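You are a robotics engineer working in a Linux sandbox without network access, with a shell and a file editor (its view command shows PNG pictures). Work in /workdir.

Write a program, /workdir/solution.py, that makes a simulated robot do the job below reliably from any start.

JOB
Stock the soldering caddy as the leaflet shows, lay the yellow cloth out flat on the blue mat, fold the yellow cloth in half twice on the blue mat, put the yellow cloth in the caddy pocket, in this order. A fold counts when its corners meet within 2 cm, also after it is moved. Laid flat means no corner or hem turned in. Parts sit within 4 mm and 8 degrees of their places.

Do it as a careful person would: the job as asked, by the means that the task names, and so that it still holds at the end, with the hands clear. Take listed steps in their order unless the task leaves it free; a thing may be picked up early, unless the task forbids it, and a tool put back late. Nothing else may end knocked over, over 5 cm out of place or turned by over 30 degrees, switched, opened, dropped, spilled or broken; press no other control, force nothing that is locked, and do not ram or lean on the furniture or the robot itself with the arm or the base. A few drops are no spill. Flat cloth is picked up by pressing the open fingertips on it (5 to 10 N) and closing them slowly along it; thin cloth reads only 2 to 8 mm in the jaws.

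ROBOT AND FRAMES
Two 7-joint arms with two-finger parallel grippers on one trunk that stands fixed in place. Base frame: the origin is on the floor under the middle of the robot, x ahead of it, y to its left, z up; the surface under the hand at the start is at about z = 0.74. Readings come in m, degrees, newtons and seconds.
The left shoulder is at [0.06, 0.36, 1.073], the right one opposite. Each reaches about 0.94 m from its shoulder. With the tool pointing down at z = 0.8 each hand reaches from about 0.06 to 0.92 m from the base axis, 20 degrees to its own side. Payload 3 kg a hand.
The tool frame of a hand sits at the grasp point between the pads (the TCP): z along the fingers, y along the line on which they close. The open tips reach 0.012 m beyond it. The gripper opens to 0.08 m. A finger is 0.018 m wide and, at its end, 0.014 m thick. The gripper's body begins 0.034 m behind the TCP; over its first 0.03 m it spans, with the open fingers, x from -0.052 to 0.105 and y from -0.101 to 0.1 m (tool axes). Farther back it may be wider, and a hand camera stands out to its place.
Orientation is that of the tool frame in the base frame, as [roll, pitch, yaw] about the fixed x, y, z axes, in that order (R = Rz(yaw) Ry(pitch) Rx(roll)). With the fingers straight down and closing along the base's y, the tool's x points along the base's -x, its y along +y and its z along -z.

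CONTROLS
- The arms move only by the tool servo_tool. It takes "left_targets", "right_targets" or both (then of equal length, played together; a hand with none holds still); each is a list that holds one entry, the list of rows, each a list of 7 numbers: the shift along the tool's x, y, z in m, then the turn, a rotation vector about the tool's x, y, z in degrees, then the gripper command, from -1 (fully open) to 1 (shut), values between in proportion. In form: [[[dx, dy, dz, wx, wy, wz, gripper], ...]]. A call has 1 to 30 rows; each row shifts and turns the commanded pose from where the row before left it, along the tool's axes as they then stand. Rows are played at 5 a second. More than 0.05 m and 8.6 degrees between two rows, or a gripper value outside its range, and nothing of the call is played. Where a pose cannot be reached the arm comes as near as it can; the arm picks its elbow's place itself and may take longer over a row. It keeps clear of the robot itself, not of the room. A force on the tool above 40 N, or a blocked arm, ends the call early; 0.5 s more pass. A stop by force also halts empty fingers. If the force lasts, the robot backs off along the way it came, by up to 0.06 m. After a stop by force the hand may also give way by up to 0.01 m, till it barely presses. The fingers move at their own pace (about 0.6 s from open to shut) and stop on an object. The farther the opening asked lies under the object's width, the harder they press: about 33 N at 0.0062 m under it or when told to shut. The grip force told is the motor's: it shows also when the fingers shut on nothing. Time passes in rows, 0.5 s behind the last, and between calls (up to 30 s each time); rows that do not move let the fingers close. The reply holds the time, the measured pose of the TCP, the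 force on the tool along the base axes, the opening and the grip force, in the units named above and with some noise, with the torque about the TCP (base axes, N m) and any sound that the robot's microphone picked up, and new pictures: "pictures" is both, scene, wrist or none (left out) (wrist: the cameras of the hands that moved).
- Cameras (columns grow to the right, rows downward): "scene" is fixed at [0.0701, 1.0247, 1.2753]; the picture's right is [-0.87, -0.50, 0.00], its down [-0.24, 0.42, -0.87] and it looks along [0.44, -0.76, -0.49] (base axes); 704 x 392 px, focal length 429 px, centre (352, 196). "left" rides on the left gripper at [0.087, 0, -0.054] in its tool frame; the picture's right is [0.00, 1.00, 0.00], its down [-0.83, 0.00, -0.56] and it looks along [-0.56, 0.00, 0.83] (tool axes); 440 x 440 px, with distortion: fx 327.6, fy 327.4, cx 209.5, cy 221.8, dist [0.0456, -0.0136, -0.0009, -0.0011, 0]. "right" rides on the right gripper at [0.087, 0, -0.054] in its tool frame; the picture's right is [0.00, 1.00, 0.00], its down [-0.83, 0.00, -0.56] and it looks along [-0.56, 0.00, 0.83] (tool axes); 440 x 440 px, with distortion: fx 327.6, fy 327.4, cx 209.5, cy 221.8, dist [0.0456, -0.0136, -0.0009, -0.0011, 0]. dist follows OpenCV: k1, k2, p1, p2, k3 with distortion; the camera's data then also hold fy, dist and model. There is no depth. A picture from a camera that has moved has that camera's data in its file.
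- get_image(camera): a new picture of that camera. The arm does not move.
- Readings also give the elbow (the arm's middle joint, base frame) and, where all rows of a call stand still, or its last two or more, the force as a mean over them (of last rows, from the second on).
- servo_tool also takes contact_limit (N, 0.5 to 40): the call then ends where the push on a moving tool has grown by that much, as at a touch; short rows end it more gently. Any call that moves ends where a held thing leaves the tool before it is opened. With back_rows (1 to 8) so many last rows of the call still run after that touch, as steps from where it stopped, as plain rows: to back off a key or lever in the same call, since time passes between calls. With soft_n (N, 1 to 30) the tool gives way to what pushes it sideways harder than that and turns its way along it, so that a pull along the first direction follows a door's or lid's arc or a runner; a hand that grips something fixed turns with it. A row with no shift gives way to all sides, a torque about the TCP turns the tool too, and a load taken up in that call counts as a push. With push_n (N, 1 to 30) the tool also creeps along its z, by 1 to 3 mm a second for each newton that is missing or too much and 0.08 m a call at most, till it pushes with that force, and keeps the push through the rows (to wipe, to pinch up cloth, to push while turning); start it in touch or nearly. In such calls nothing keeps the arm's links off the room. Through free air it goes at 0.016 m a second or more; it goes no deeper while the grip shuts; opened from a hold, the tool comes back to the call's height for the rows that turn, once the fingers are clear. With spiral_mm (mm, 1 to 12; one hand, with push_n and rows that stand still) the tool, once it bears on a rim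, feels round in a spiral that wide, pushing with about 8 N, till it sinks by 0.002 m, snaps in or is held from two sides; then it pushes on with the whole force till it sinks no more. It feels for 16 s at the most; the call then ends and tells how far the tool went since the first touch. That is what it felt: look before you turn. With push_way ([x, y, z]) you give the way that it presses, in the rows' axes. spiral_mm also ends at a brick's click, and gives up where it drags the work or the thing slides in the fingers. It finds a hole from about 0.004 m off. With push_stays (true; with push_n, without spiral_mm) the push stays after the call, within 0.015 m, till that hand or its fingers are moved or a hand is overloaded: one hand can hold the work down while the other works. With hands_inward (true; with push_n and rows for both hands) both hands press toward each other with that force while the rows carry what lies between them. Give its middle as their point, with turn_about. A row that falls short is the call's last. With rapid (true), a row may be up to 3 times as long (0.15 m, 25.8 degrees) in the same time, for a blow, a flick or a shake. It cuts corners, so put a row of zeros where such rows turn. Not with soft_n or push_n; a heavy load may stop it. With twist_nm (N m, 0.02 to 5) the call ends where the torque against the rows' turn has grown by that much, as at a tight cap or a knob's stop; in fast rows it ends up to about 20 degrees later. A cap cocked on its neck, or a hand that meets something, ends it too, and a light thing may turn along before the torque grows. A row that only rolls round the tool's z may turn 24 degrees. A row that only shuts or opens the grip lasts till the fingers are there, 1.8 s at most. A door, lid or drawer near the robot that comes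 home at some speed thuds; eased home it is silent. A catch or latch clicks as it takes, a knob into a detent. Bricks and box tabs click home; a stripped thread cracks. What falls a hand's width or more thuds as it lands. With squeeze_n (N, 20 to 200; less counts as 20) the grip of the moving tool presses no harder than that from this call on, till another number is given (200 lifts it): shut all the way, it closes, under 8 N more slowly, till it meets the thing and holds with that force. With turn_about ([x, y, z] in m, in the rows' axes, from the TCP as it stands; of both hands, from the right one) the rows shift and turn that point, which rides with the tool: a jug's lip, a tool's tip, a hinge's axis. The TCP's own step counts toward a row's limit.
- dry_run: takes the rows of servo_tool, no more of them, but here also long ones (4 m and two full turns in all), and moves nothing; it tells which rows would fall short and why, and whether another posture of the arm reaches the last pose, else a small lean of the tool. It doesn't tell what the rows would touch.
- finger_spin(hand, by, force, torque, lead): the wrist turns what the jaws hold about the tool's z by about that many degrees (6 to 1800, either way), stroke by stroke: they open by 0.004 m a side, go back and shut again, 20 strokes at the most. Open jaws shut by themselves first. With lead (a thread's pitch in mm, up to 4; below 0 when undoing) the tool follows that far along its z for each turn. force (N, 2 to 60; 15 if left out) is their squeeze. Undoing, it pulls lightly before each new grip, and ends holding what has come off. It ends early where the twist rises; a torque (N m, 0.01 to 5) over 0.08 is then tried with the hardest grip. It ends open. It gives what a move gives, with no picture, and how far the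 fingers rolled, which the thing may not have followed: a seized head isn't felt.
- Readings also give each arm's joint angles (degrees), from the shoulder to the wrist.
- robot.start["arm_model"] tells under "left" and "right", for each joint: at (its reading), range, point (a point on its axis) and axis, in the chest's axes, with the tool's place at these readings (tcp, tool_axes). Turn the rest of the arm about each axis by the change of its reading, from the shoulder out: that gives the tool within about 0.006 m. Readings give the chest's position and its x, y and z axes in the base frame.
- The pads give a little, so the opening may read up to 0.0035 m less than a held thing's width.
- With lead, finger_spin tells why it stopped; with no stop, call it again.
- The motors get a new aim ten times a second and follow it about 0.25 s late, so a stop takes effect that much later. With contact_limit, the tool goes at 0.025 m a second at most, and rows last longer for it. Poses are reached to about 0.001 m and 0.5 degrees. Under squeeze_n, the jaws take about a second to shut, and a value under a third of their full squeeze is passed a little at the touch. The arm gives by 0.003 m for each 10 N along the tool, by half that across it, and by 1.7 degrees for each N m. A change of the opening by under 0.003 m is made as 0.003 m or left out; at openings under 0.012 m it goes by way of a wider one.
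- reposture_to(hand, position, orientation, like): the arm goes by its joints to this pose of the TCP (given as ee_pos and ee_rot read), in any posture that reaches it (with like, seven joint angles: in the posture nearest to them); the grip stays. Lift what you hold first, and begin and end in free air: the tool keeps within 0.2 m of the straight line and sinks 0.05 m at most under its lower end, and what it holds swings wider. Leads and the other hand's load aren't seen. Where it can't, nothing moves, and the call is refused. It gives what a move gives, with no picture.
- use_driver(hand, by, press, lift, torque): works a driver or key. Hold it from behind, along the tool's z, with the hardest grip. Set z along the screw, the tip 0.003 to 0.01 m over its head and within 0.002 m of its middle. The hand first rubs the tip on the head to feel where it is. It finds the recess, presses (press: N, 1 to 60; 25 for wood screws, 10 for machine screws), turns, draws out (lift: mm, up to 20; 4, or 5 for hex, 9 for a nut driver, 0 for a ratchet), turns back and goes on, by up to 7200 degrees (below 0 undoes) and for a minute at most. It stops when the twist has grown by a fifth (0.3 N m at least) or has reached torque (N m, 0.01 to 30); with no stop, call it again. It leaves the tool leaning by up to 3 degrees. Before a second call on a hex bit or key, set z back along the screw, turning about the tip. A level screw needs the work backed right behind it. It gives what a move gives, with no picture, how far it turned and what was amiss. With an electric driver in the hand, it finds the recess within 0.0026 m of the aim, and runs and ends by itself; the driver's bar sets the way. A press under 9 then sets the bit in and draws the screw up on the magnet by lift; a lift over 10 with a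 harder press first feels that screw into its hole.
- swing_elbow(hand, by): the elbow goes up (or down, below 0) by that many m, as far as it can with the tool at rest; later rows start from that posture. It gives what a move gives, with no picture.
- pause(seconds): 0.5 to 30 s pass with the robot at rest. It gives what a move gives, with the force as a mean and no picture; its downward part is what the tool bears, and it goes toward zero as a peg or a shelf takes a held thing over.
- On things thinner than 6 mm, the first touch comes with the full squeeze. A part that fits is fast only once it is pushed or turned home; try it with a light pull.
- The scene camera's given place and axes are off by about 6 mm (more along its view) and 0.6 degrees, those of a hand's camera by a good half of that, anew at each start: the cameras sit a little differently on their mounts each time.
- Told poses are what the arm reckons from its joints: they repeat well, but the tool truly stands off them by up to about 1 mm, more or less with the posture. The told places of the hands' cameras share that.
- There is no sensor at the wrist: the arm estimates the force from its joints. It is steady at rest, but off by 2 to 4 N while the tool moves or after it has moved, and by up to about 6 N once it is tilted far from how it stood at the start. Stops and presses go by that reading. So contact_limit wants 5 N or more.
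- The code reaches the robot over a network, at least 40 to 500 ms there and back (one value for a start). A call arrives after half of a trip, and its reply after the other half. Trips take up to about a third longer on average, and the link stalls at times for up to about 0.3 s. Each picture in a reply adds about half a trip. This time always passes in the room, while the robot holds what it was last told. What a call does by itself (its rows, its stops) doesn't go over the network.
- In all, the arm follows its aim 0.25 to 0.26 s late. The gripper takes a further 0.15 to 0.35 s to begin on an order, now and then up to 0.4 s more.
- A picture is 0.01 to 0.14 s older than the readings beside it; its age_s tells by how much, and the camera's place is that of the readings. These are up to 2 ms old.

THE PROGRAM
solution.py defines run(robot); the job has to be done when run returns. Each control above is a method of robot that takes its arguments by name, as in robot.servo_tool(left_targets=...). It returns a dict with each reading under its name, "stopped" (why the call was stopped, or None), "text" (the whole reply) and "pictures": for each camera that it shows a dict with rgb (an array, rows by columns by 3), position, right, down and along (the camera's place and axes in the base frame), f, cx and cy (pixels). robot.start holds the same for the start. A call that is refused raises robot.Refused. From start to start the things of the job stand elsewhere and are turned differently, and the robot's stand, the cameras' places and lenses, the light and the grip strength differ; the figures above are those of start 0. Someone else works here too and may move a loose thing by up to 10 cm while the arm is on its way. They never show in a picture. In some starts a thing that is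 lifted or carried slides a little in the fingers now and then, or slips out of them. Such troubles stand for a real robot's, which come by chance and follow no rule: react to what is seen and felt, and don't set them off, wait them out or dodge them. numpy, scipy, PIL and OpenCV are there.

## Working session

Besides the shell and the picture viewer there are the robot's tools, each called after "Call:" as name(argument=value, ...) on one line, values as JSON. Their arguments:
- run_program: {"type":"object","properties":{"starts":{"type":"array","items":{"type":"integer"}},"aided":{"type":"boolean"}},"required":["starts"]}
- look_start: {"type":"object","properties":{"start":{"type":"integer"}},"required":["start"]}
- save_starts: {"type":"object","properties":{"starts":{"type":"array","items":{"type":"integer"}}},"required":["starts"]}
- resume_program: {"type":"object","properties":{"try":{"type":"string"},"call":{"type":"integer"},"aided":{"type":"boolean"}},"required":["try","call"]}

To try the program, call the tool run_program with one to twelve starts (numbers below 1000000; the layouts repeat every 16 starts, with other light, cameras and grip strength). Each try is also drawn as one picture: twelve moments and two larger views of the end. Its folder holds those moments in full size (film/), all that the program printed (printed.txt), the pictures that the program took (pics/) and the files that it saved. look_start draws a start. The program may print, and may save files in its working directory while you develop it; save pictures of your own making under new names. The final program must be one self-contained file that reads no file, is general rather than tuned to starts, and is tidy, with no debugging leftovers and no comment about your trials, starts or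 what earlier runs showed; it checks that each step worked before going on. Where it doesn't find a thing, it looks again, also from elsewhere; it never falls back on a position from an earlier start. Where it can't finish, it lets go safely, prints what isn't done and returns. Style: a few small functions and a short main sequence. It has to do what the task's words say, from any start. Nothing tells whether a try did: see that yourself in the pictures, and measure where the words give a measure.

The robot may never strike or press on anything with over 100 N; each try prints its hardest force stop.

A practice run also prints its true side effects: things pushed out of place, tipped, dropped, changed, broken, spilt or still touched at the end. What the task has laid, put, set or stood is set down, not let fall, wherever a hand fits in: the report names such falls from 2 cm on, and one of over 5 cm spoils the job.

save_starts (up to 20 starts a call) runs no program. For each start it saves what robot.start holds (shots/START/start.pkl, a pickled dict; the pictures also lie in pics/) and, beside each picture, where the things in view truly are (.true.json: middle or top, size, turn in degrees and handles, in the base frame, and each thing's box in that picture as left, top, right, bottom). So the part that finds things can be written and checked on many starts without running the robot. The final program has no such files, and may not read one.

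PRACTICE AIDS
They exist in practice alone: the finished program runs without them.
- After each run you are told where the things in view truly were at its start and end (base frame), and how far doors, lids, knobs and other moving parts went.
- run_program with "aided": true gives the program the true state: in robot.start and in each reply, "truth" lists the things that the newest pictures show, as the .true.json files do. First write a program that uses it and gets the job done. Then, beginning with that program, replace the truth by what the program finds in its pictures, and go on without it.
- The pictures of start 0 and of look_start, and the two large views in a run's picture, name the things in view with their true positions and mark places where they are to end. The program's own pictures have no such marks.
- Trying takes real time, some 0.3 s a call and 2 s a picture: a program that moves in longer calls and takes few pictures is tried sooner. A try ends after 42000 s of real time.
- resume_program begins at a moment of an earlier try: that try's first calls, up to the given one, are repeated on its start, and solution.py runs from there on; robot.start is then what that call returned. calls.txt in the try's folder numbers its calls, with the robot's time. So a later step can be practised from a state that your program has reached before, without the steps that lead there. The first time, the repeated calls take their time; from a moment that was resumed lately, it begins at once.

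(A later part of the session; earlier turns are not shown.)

```bash
cd /workdir && cat src/d_find.py src/d_bench.py; sed -n 1,99p src/c_parts.py; grep -n 'survey' runs/044_start735/log.txt | grep cleaner | cut -c1-150 | head -8; grep -n get_image runs/044_start735/calls.txt | sed -n '20,34p' | tr '\n' ';'
```

```text
# ---------------------------------------------------------------- finding the parts

def tints(rgb):
    r, g, b = np.moveaxis(np.float32(rgb), -1, 0)
    total = r + g + b + 0.6
    return np.stack([(r - b) / total, 0.6 * (2 * g - r - b) / total, 0.13 * np.log(total)], -1)


def classify(view, parts, grey):
    """Notes for each pixel the name of the part whose colour it has."""
    names, colours = zip(*[(part.name, c) for part in parts for c in part.colours], *[("", c) for c in BACKGROUNDS])
    known = tints(colours)
    nearest_colour = np.argmax(tints(view.rgb / grey) @ known.T - (known ** 2).sum(1) / 2, -1)
    nearest_colour[np.median(view.rgb, 2) > 243] = names.index("cleaner bottle")
    view.masks = {name: np.isin(nearest_colour, [i for i, n in enumerate(names) if n == name]) for name in set(names)}
    return view


def likeness(view, part, others):
    """1 where the picture has the part's colour, 0 where it has not, and nan where something may hide the part."""
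    nearer = [o for o in others if o.pose and o is not part and (not part.pose or norm(o.pose[0] - view.at) < norm(part.pose[0] - view.at))]
    gap = np.ones((int(0.021 * view.scale(part.pose[0] if part.pose else above(view.at, 0))) | 1,) * 2)
    own = cv2.morphologyEx(np.uint8(view.masks[part.name]), cv2.MORPH_CLOSE, gap) > 0
    hidden = view.covered_by(view.fingers, 2) | view.covered_by([s for o in nearer for s in o.at()], 1) & ~own
    return np.where(hidden, np.nan, blurred(own, 0.7))


def likely_places(views, likes, part, around):
    """The few places where the pictures agree on a patch of the part's colour and size."""
    grid = np.mgrid[-0.2:0.3:0.006, -0.3:0.48:0.006, 0.755:0.81:0.017].transpose(1, 2, 3, 0) + [*around[:2], 0]
    votes = 0
    for view, like in zip(views, likes):
        sigma, like = 0.25 * part.size.mean() * view.scale(around), np.nan_to_num(like)
        votes = votes + np.sqrt(sample(np.maximum(blurred(like, sigma) - 0.8 * blurred(like, 2.5 * sigma), 0), view.pixels(grid)))
    votes = votes.max(2)
    peaks = (votes * (votes == ndimage.maximum_filter(votes, 15))).ravel()
    return [grid[:, :, 0].reshape(-1, 3)[i] for i in np.argsort(-peaks)[:4] if peaks[i] > 0.6 * peaks.max()]


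def attitudes(part):
    """The ways in which a part can stand or lie."""
    rests = [np.eye(3), turn([1, 0, 0], 90)] + [turn([0, 1, 0], 90)] * part.is_box
    even = part.is_box or len(part.solids) == 1
    yaws = range(0, 180 if even else 360, 15)
    return [turn(UP, yaw) @ R for i, R in enumerate(rests) for yaw in (yaws if i or part.is_box else [0])]


def match(view, like, solids, middle, shifts):
    """How well the solids, shifted in several ways, fill a patch of their colour and leave none round them."""
    inner = view.covered_by(solids)
    x, y, w, h = cv2.boundingRect(np.uint8(inner))
    if not w:
        return np.zeros(len(shifts))
    inner = np.pad(np.uint8(inner[y:y + h, x:x + w]), 5)
    rim = cv2.dilate(inner, np.ones((11, 11))) - cv2.dilate(inner, np.ones((3, 3)))
    patch = np.pad(like, 45, constant_values=np.nan)[y:y + h + 90, x:x + w + 90]
    scores = cv2.matchTemplate(np.float32(np.nan_to_num(patch - 0.4)), np.float32(inner), cv2.TM_CCORR)
    scores -= 0.6 * cv2.matchTemplate(np.float32(np.nan_to_num(patch)), np.float32(rim), cv2.TM_CCORR)
    return sample(scores, view.pixels(middle + shifts) - view.pixels(middle) + 40) / view.scale(middle) ** 2


def rough_poses(views, likes, part, place):
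    """The part's two likeliest poses near a place."""
    shifts, found = np.mgrid[-0.024:0.025:0.003, -0.024:0.025:0.003, 0:0.036:0.005].reshape(3, -1).T, []
    for R in attitudes(part):
        p = above(place, part.depth(R))
        scores = sum(match(view, like, part.at((p, R)), p, shifts) for view, like in zip(views, likes))
        found.append((scores.max(), (p + shifts[np.argmax(scores)], R)))
    return [pose for _, pose in sorted(found, key=lambda pair: -pair[0])[:2]]


def refine(views, likes, part, pose, freedom, reaches, axes=np.eye(3)):
    """The pose, changed along and about the axes as far as freedom lets it, that fits the part's outline to the pictures."""
    x = np.zeros(6)

    def moved(x):
        p, R = shifted(pose, ((x * freedom).reshape(2, 3) @ axes.T).ravel())
        return p, R if part.is_box else swing(pose[1][:, 2], R[:, 2]) @ pose[1]

    def misfits(x):
        p, R = moved(x)
        return [misfit(v, p + (points - now[0]) @ now[1] @ R.T, *rest) for v, (points, *rest) in zip(views, marks)]

    for reach in reaches:
        now = moved(x)
        marks = [edges(view, like, part.at(now), reach) for view, like in zip(views, likes)]
        x = best_fit(misfits, x, reach)
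    weights = np.concatenate([mark[3] for mark in marks])
    return moved(x), (weights * np.exp(-(np.concatenate(misfits(x)) / (weights + 1e-6)) ** 2)).sum() / max(len(weights), 30 * len(views))


def at_rest(part, pose):
    """The nearest pose in which the part has a face or its side level on the mat, the board or the caddy."""
    p, R = pose
    axis = R[:, np.argmax(abs(R[2]))] if part.is_box else R[:, 2] if abs(R[2, 2]) > 0.7 else unit(UP - R[2, 2] * R[:, 2])
    R = swing(axis * np.sign(axis[2]), UP) @ R
    level = min((MAT, BOARD, CADDY_TOP), key=lambda z: abs(z + part.depth(R) - p[2]))
    return np.r_[p[:2], level + part.depth(R)], R


ANY_WAY = np.array([0.02, 0.02, 0.02, 0.4, 0.4, 0.4])
ON_THE_LEVEL = np.array([0.02, 0.02, 0, 0, 0, 0.4])


def settle(views, likes, part, pose):
    """The best fit near a rough pose: level, unless the pictures clearly show the part tilted."""
    free = refine(views, likes, part, pose, ANY_WAY, (8, 6, 4, 3, 2))
    level = refine(views, likes, part, at_rest(part, pose), ON_THE_LEVEL, (6, 3, 2))
    return max((free[0], free[1] - 0.08), level, refine(views, likes, part, at_rest(part, free[0]), ON_THE_LEVEL, (3, 2)), key=lambda fit: fit[1])


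def locate(views, part, others, caddy):
    """Finds a part's pose in several pictures, on the caddy only if it is nowhere else."""
    part.pose, part.sure, body = None, 0, placed(box((-0.122, -0.285, -0.022), (0.122, 0.082, 0)), caddy)
    likes, fits = [likeness(view, part, others) for view in views], [(None, 0.25)]
    for searched in ([np.where(v.covered_by([body]), np.nan, like) for v, like in zip(views, likes)], likes):
        fits += [settle(views, likes, part, pose) for place in likely_places(views, searched, part, caddy[0])
                 for pose in rough_poses(views, searched, part, place)]
        pose, support = max(fits, key=lambda fit: fit[1])
        if support > 0.4:
            break
    locate.fits = fits[1:]  #DEV
    part.pose = pose
    return support  #DEV


def top_mark(view, like, part, pose):
    """How clearly a picture shows a box's label or a lid's seam where this pose has it."""
    eye, (wide, deep, tall) = (view.at - pose[0]) @ pose[1], part.size
    if part.is_box:
        spots = np.array([[(x * wide, np.sign(eye[1]) * deep / 2, z * tall) for x in np.linspace(-0.35, 0.35, 15)] for z in (0.2, 0.27, -0.2, -0.27)])
        shades = sample(view.rgb[..., 1] + 0 * like, view.pixels(placed(spots, pose)), np.nan) + 20
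        return np.nan_to_num(np.log(shades[:2].sum(0) / shades[2:].sum(0))).mean() * max(abs(unit(eye)[1]) - 0.2, 0) / 3
    spots = np.array([circle(wide / 2, tall / 2 - part.lid + z) for z in np.arange(-0.0025, 0.0026, 0.0005)])
    facing = spots[0, :, :2] @ unit(eye[:2]) > wide / 3
    shades = sample(view.rgb.max(2) + 0 * like, view.pixels(placed(spots[:, facing], pose)), np.nan) + 1
    return np.median(np.nan_to_num((shades[:-4] + shades[4:]) / 2 / shades[2:-2] - 1), 1).max()


def find_top(views, likes, part):
    """Turns the pose of a box or can end for end, as its label or lid tells; in doubt it is taken to be upright."""
    turns = (0, 180, 90, 270)[:4 if part.is_box and part.size[2] < 1.2 * part.size[0] else 2]
    if part.is_box or part.lid:
        poses = [(part.pose[0], part.pose[1] @ turn([0, 1, 0], a)) for a in turns]
        marks = np.array([sum(top_mark(*seen, part, pose) for seen in zip(views, likes)) + 0.03 * pose[1][2, 2] for pose in poses])
        if views: log("  top", part.name, marks.round(3), part.sure)  #DEV
        marks[0] += part.sure
        part.pose, part.sure = poses[np.argmax(marks)], np.diff(np.sort(marks))[-1]
# ---------------------------------------------------------------- the bench

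CELL = 0.002
LEVELS = MAT + 0.0001 + np.r_[np.arange(0, 0.11, 0.002), np.arange(0.11, 0.28, 0.01)]
FIXTURES = [box((-0.135, -0.285, -0.032), (0.135, 0.215, -0.022)), box((-0.106, -0.271, -0.03), (0.106, 0.065, -0.018)),
            box((-0.122, -0.285, -0.03), (0.122, -0.27, -0.012)), box((-0.122, 0.06, -0.03), (0.122, 0.082, -0.012)),
            box((-0.106, -0.064, -0.02), (0.106, 0.065, 0)), box((-0.106, -0.271, -0.02), (0.106, -0.264, 0)),
            box((-0.106, -0.271, -0.02), (-0.1, 0, 0)), box((0.1, -0.271, -0.02), (0.106, 0, 0)),
            box((-0.2, -0.82, -0.032), (0.3, -0.775, 0.015))]
SHELF = np.array([0.25, 0.11, 0.285])


class Bench:
    """Where the caddy and the parts are, and where the mat has been seen to be free."""

    def __init__(self, caddy, parts, views):
        self.caddy, self.parts = caddy, parts
        board = placed(np.mgrid[-0.12:0.12:0.005, 0.085:0.205:0.005, -0.022:-0.021].reshape(3, -1).T, caddy)
        self.grey = np.nanmedian(np.vstack([sample(view.rgb, view.pixels(board), np.nan) for view in views]), 0)
        self.grid = np.mgrid[-0.36:0.46:CELL, -0.8:0.66:CELL, 0:1][..., 0].transpose(1, 2, 0) + above(caddy[0], 0)
        self.free = self.grid[..., 0] < caddy[0][0] + np.where(self.grid[..., 1] < caddy[0][1] - 0.66, 0.28, 0.15)
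        self.corner, self.pocket = placed(np.array([[-0.185, -0.285, 0], [0, -0.164, 0]]), caddy)[:, :2]

    def note(self, view):
        self.free |= sample((blue(view) | yellow(view)) & ~view.covered_by(view.fingers, 3), view.pixels(self.grid)) > 0.5
        return classify(view, self.parts, self.grey)

    def cells(self, points):
        return (points[..., :2] - self.grid[0, 0, :2]) / CELL

    def footprint(self, corners):
        mask = np.zeros(self.free.shape, np.uint8)
        return cv2.fillConvexPoly(mask, cv2.convexHull(np.int32(self.cells(corners)[:, ::-1] * 16)), 1, shift=4) > 0

    def solids(self, but=()):
        return [solid for part in self.parts if part.pose and part not in but for solid in part.at()]

    def heights(self, solids):
        """The height of everything on the bench; what is not known behind the board is taken to rise like the leaflet."""
        for solid in solids:
            self.free |= cv2.dilate(np.uint8(self.footprint(solid)), np.ones((7, 7))) > 0
        patches = ndimage.label(self.free)[0]
        heights = MAT + np.clip(2.7 * CELL * (cv2.distanceTransform(np.uint8(patches != patches[0, 0]), cv2.DIST_L2, 5) - 1), 0, 0.265)
        for solid in [placed(corners, self.caddy) for corners in FIXTURES] + solids:
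            faces, under = ConvexHull(solid).equations, self.footprint(solid)
            faces = faces[faces[:, 2] > 0.05]
            heights[under] = np.maximum(heights[under], ((self.grid[under][:, :2] @ faces[:, :2].T + faces[:, 3]) / -faces[:, 2]).min(1))
        return heights

    def under_shelf(self, pose):
        """Whether the hand keeps clear of the wall shelf behind the board."""
        return not (placed(placed(PALM_SKIN, pose), inverse(self.caddy)) > SHELF).all(1).any()

    def seat(self, part, yaw):
        return compose(self.caddy, (np.r_[part.hole, HOLE_FLOOR - CADDY_TOP + part.size[2] / 2], turn(UP, yaw)))


def skin(solids, step):
    """Points all over the faces of convex solids."""
    weights = np.array([(a, b, 40 - a - b) for a in range(41) for b in range(41 - a)]) / 40
    points = np.vstack([weights @ corners[face] for corners in solids for face in ConvexHull(corners).simplices])
    return points[np.unique(np.round(points / step), axis=0, return_index=True)[1]]


PALM_SKIN = skin(PALM, 0.008)
FINGER_SKIN = skin([box((-0.009, 0, -0.008), (0.009, 0.014, 0.012)), box((-0.0105, 0.005, -0.034), (0.0105, 0.027, -0.008))], 0.003)


class Terrain:
    """The room that the bench leaves to a hand that comes straight down."""

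    def __init__(self, bench, solids):
        self.bench, self.heights = bench, bench.heights(solids)
        gaps = [cv2.distanceTransform(np.uint8(self.heights < z), cv2.DIST_L2, 5) * CELL for z in LEVELS]
        self.gaps = np.array([0 * gaps[0]] + gaps, np.float32)

    def cell(self, points):
        return tuple(np.clip(np.int32(self.bench.cells(points) + 0.5), 0, np.array(self.heights.shape) - 1).T)

    def room(self, points):
        """The level distance from each point to anything that is as high."""
        return self.gaps[(np.searchsorted(LEVELS, points[:, 2]), *self.cell(points))] - CELL / 2

    def room_for_hand(self, pose, opening):
        finger = FINGER_SKIN + [0, opening / 2, 0]
        return min(self.room(placed(np.r_[finger, finger * [1, -1, 1]], raised(pose, -0.001))).min(),
                   self.room(placed(PALM_SKIN, raised(pose, -0.003))).min() - 0.005)

    def keep_off(self, p, R):
        """The place, drawn back as far as it takes to keep the gripper's body off the things on the bench."""
        places, palm = p + np.arange(0, 0.3, 0.005)[:, None] * [-1, 0, 0.3], PALM_SKIN @ R.T - 0.003 * UP
        q = next((q for q in places if self.room(q + palm).min() > 0), p)  #DEV
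        if norm(q - p) > 0.001 and p[2] < MAT + 0.06: log("  KEPT OFF", p, q - p)  #DEV
        return next((q for q in places if self.room(q + palm).min() > 0), p)
# ---------------------------------------------------------------- the parts and the caddy

BOARD, HOLE_FLOOR, CADDY_TOP = 0.75, 0.754, 0.772


class Part:
    """A part with its hole and colours. Its own axes have z toward its top and a box's wide side along x.

    A round part is given by (height, radius) pairs from its foot up, a box by its size, a lid by its height, all in mm.
    """

    def __init__(self, name, hole, colours, profile=None, size=None, lid=0):
        self.name, self.hole, self.colours, self.is_box = name, np.array(hole) / 1000, colours, profile is None
        self.size = np.array(size or [2 * profile[0][1]] * 2 + [profile[-1][0]]) / 1000
        self.pose, self.seated, self.sure, self.views, self.missed_at = None, False, 0, [], np.zeros(3)
        self.lid, half = lid / 1000, self.size / 2
        if self.is_box:
            self.solids, self.shoulder = [box(-half, half)], half[2]
        else:
            rims = [circle(r / 1000, z / 1000 - half[2]) for z, r in profile]
            self.solids, self.shoulder = [np.r_[a, b] for a, b in zip(rims, rims[1:]) if b[0, 2] > a[0, 2]], rims[1][0, 2]

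    def at(self, pose=None):
        p, R = pose or self.pose
        return [p + corners @ R.T for corners in self.solids]

    def depth(self, R):
        """How far the part reaches below its middle."""
        return -(np.vstack(self.solids) @ R[2]).min()

    def tilt(self):
        return np.degrees(np.arccos(np.clip(self.pose[1][2, 2], -1, 1)))


def leaflet_parts():
    """The parts in the order of the leaflet's steps; colours are multiples of the board's grey."""
    return [
        Part("swab box", (78, -31), [(1.64, 1.09, 1.2), (0.61, 0.31, 0.4)], size=(42, 24, 76)),
        Part("cleaner bottle", (78, 31), [(2.44, 2.26, 2.1), (1.39, 1.31, 1.0)], [(0, 20), (74.5, 20), (79, 11), (92, 11)]),
        Part("flux bottle", (26, -31), [(1.25, 0.66, 0.07), (1.27, 0.86, 0.46)], [(0, 14), (54, 14), (58, 8), (66, 8), (66, 4), (81, 1)]),
        Part("solder tube", (26, 31), [(0.1, 0.42, 0.95), (0.41, 0.65, 1.22)], [(0, 10), (78, 10)], lid=8),
        Part("braid box", (-22, -31), [(0.25, 0.18, 0.23), (0.05, 0.02, 0.03)], size=(48, 18, 52)),
        Part("mask bottle", (-22, 31), [(0.49, 0.17, 0.74), (0.88, 0.58, 1.09)], [(0, 12), (48, 12), (52, 7), (60, 7), (60, 3.5), (72, 1)]),
        Part("tinner pot", (-74, 31), [(1.1, 0.2, 0.1), (1.73, 0.71, 0.66)], [(0, 22.5), (35, 22.5)], lid=8),
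        Part("paste jar", (-74, -31), [(0.15, 0.84, 0.34), (0.58, 0.9, 0.6)], [(0, 17), (44, 17)], lid=10),
    ]


BACKGROUNDS = [(0.63, 0.79, 0.8), (0.52, 0.66, 0.64), (0.5, 0.83, 0.94), (0.23, 0.49, 0.62), (0.08, 0.19, 0.26), (0.65, 0.71, 0.42), (1.7, 1.36, 0.2)]


def hole_rim(part, wider):
    """The outline of a part's hole, or of the ring round it, in the caddy's axes."""
    x, y = part.size[1::-1] / 2 + 0.001 + wider
    return np.r_[part.hole, 0] + (box((-x, -y, 0), (x, y, 0))[::2] if part.is_box else circle(x, 0))


def dark_rims(parts):
    """The outlines of the dark patches on the caddy's top; the first two rings are too pale to count."""
    return [hole_rim(part, 0.003 * (i > 1)) for i, part in enumerate(parts)]


def find_caddy(view, parts):
    """The caddy's pose, roughly, from the pattern of its holes; None if it isn't in the picture."""
    step, best = 0.003, (0.45, None)
    centre = view.on_level([view.K[:2, 2]], CADDY_TOP)[0]
    grid = centre + np.mgrid[-0.3:0.3:step, -0.3:0.3:step, 0:1][..., 0].transpose(1, 2, 0)
    top = sample(view.rgb.min(2), view.pixels(grid))
    for yaw in range(-180, 180, 5):
        R, pattern = turn(UP, yaw), np.full((85, 85), 0.5, np.float32)
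        for rim, shade in zip([box((-0.106, -0.065, 0), (0.106, 0.065, 0))] + dark_rims(parts), [1.0] + [0.0] * 8):
            cv2.fillConvexPoly(pattern, cv2.convexHull(np.int32(((rim @ R.T)[:, 1::-1] / step + 42) * 16)), shade, shift=4)
        _, score, _, (column, row) = cv2.minMaxLoc(cv2.matchTemplate(top, pattern, cv2.TM_CCOEFF_NORMED))
        if score > best[0]:
            best = score, (grid[row + 42, column + 42], R)
    log("  caddy", best[0])  #DEV
    return best[1]


def fit_caddy(views, parts, caddy, mount, freedom, reaches):
    """The caddy's pose and the camera's mount that bring the rings of the empty holes into line with the pictures."""
    rims = [rim for rim, part in zip(dark_rims(parts), parts) if not part.seated]
    solids = [solid for part in parts if part.pose for solid in part.at()]
    darks = [np.where(v.covered_by([*v.fingers, *solids], 4), np.nan, -v.rgb.min(2) / 100) for v in views]
    x = np.zeros(12)

    def misfits(x):
        p, R = shifted(caddy, (x * freedom)[:6])
        for view in views:
            view.aim(mount + (x * freedom)[6:])
        return [misfit(v, p + (points - now[0]) @ now[1] @ R.T, *rest) * v.scale(p) / 2000 for v, (points, *rest) in zip(views, marks)]

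    for reach in reaches:
        now = shifted(caddy, (x * freedom)[:6])
        marks = [edges(v, dark, [now[0] + rim @ now[1].T for rim in rims], reach) for v, dark in zip(views, darks)]
        x = best_fit(misfits, x, reach)
        misfits(x)
    fit_caddy.last = marks, misfits(x)  #DEV
    return shifted(caddy, (x * freedom)[:6]), mount + (x * freedom)[6:]
7:   cleaner bottle survey 0.56 at [0.528, 0.49, 0.76] tilt 90 err [0.4, -0.3, -0.0] true tilt 90
36:   cleaner bottle survey 0.56 at [0.528, 0.49, 0.76] tilt 90 err [0.4, -0.4, -0.0] true tilt 90
84:   cleaner bottle survey 0.31 at [0.678, 0.217, 0.754] tilt 91 err [227.4, -460.2, -6.2] true tilt 90
173:   cleaner bottle survey 0.29 at [0.416, 0.264, 0.77] tilt 90 err [-21.2, -419.0, 10.0] true tilt 90
187:   cleaner bottle survey 0.31 at [0.67, 0.339, 0.752] tilt 90 err [232.8, -344.5, -7.6] true tilt 90
199:   cleaner bottle survey 0.36 at [0.678, 0.22, 0.754] tilt 90 err [240.8, -463.3, -6.2] true tilt 90
211:   cleaner bottle survey 0.29 at [0.416, 0.264, 0.77] tilt 90 err [-20.7, -419.4, 10.0] true tilt 90
225:   cleaner bottle survey 0.32 at [0.441, 0.704, 0.749] tilt 98 err [4.1, 20.9, -11.1] true tilt 90
72:72 165.6 s get_image;81:81 181.4 s get_image;87:87 191.4 s get_image;90:90 196.2 s get_image;97:97 208.9 s get_image;104:104 221.3 s get_image;110:110 230.5 s get_image;113:113 233.1 s get_image;115:115 236.7 s get_image;117:117 239.8 s get_image;120:120 257.0 s get_image;123:123 262.7 s get_image;130:130 274.3 s get_image;136:136 285.5 s get_image;139:139 293.0 s get_image;
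```

```bash
cd /workdir; ls; ls src exp; wc -l src/*
```

```text
__pycache__
b.sh
build.sh
ds.pkl
ed.py
exp
fake.py
flat.pkl
lc.sh
lg.sh
log.txt
lr.sh
m.py
mp.py
off.py
pics
pk.py
runs
seq.py
shots
solution.py
src
start0
t_at.py
t_box.py
t_caddy0.py
t_cal.py
t_cls.py
t_col.py
t_conv.py
t_corner.py
t_dbg.py
t_dry.py
t_dry2.py
t_ds.py
t_dsf.py
t_dsv.py
t_ear.py
t_find.py
t_flat.py
t_flat2.py
t_flat3.py
t_flaw.py
t_fold.py
t_gap.py
t_gate.py
t_hem.py
t_hov.py
t_lip.py
t_loop.py
t_once.py
t_ops.py
t_pic.py
t_pin.py
t_place.py
t_plan.py
t_plan2.py
t_plan3.py
t_pocket.py
t_prof.py
t_rel.py
t_res.py
t_seq.py
t_shear.py
t_shear2.py
t_side.py
t_smoke.py
t_smoke2.py
t_ter.py
t_top.py
t_track.py
t_track2.py
t_train.py
t_train2.py
t_unc.py
t_why.py
t_zoom.py
top.py
v
exp:
a_core_039.py
d_stock_039.py
dbg.py
e1.py
e10.py
e11.py
e12.py
e13.py
e14.py
e15.py
e16.py
e17.py
e18.py
e19.py
e2.py
e20.py
e21.py
e22.py
e23.py
e24.py
e25.py
e26.py
e27.py
e3.py
e4.py
e5.py
e6.py
e7.py
e8.py
e9.py
e_shape_039.py
r1.py
r2.py
r3.py
r4.py
r5.py
r6.py
r7.py
r8.py
res.py
sol_039.py
sol_040.py
sol_043.py
sol_044.py

src:
a_core.py
b_view.py
b_view_old.py
c_bench.py
c_bench_old.py
c_parts.py
core0.py
d_bench.py
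d_find.py
d_stock.py
e_cloth.py
e_shape.py
e_shape_028.py
e_shape_033.py
e_shape_038.py
f_cloth.py
f_cloth_021.py
f_cloth_024.py
f_cloth_028.py
f_cloth_033.py
f_cloth_038.py
f_cloth_039.py
f_cloth_040.py
f_cloth_043.py
g_main.py
view0.py
   309 src/a_core.py
   116 src/b_view.py
    52 src/b_view_old.py
    31 src/c_bench.py
    31 src/c_bench_old.py
    99 src/c_parts.py
    96 src/core0.py
    94 src/d_bench.py
   148 src/d_find.py
   358 src/d_stock.py
   285 src/e_cloth.py
   127 src/e_shape.py
    77 src/e_shape_028.py
    93 src/e_shape_033.py
   120 src/e_shape_038.py
   571 src/f_cloth.py
   256 src/f_cloth_021.py
   317 src/f_cloth_024.py
   356 src/f_cloth_028.py
   368 src/f_cloth_033.py
   474 src/f_cloth_038.py
   528 src/f_cloth_039.py
   560 src/f_cloth_040.py
   592 src/f_cloth_043.py
    21 src/g_main.py
    34 src/view0.py
  6113 total
```

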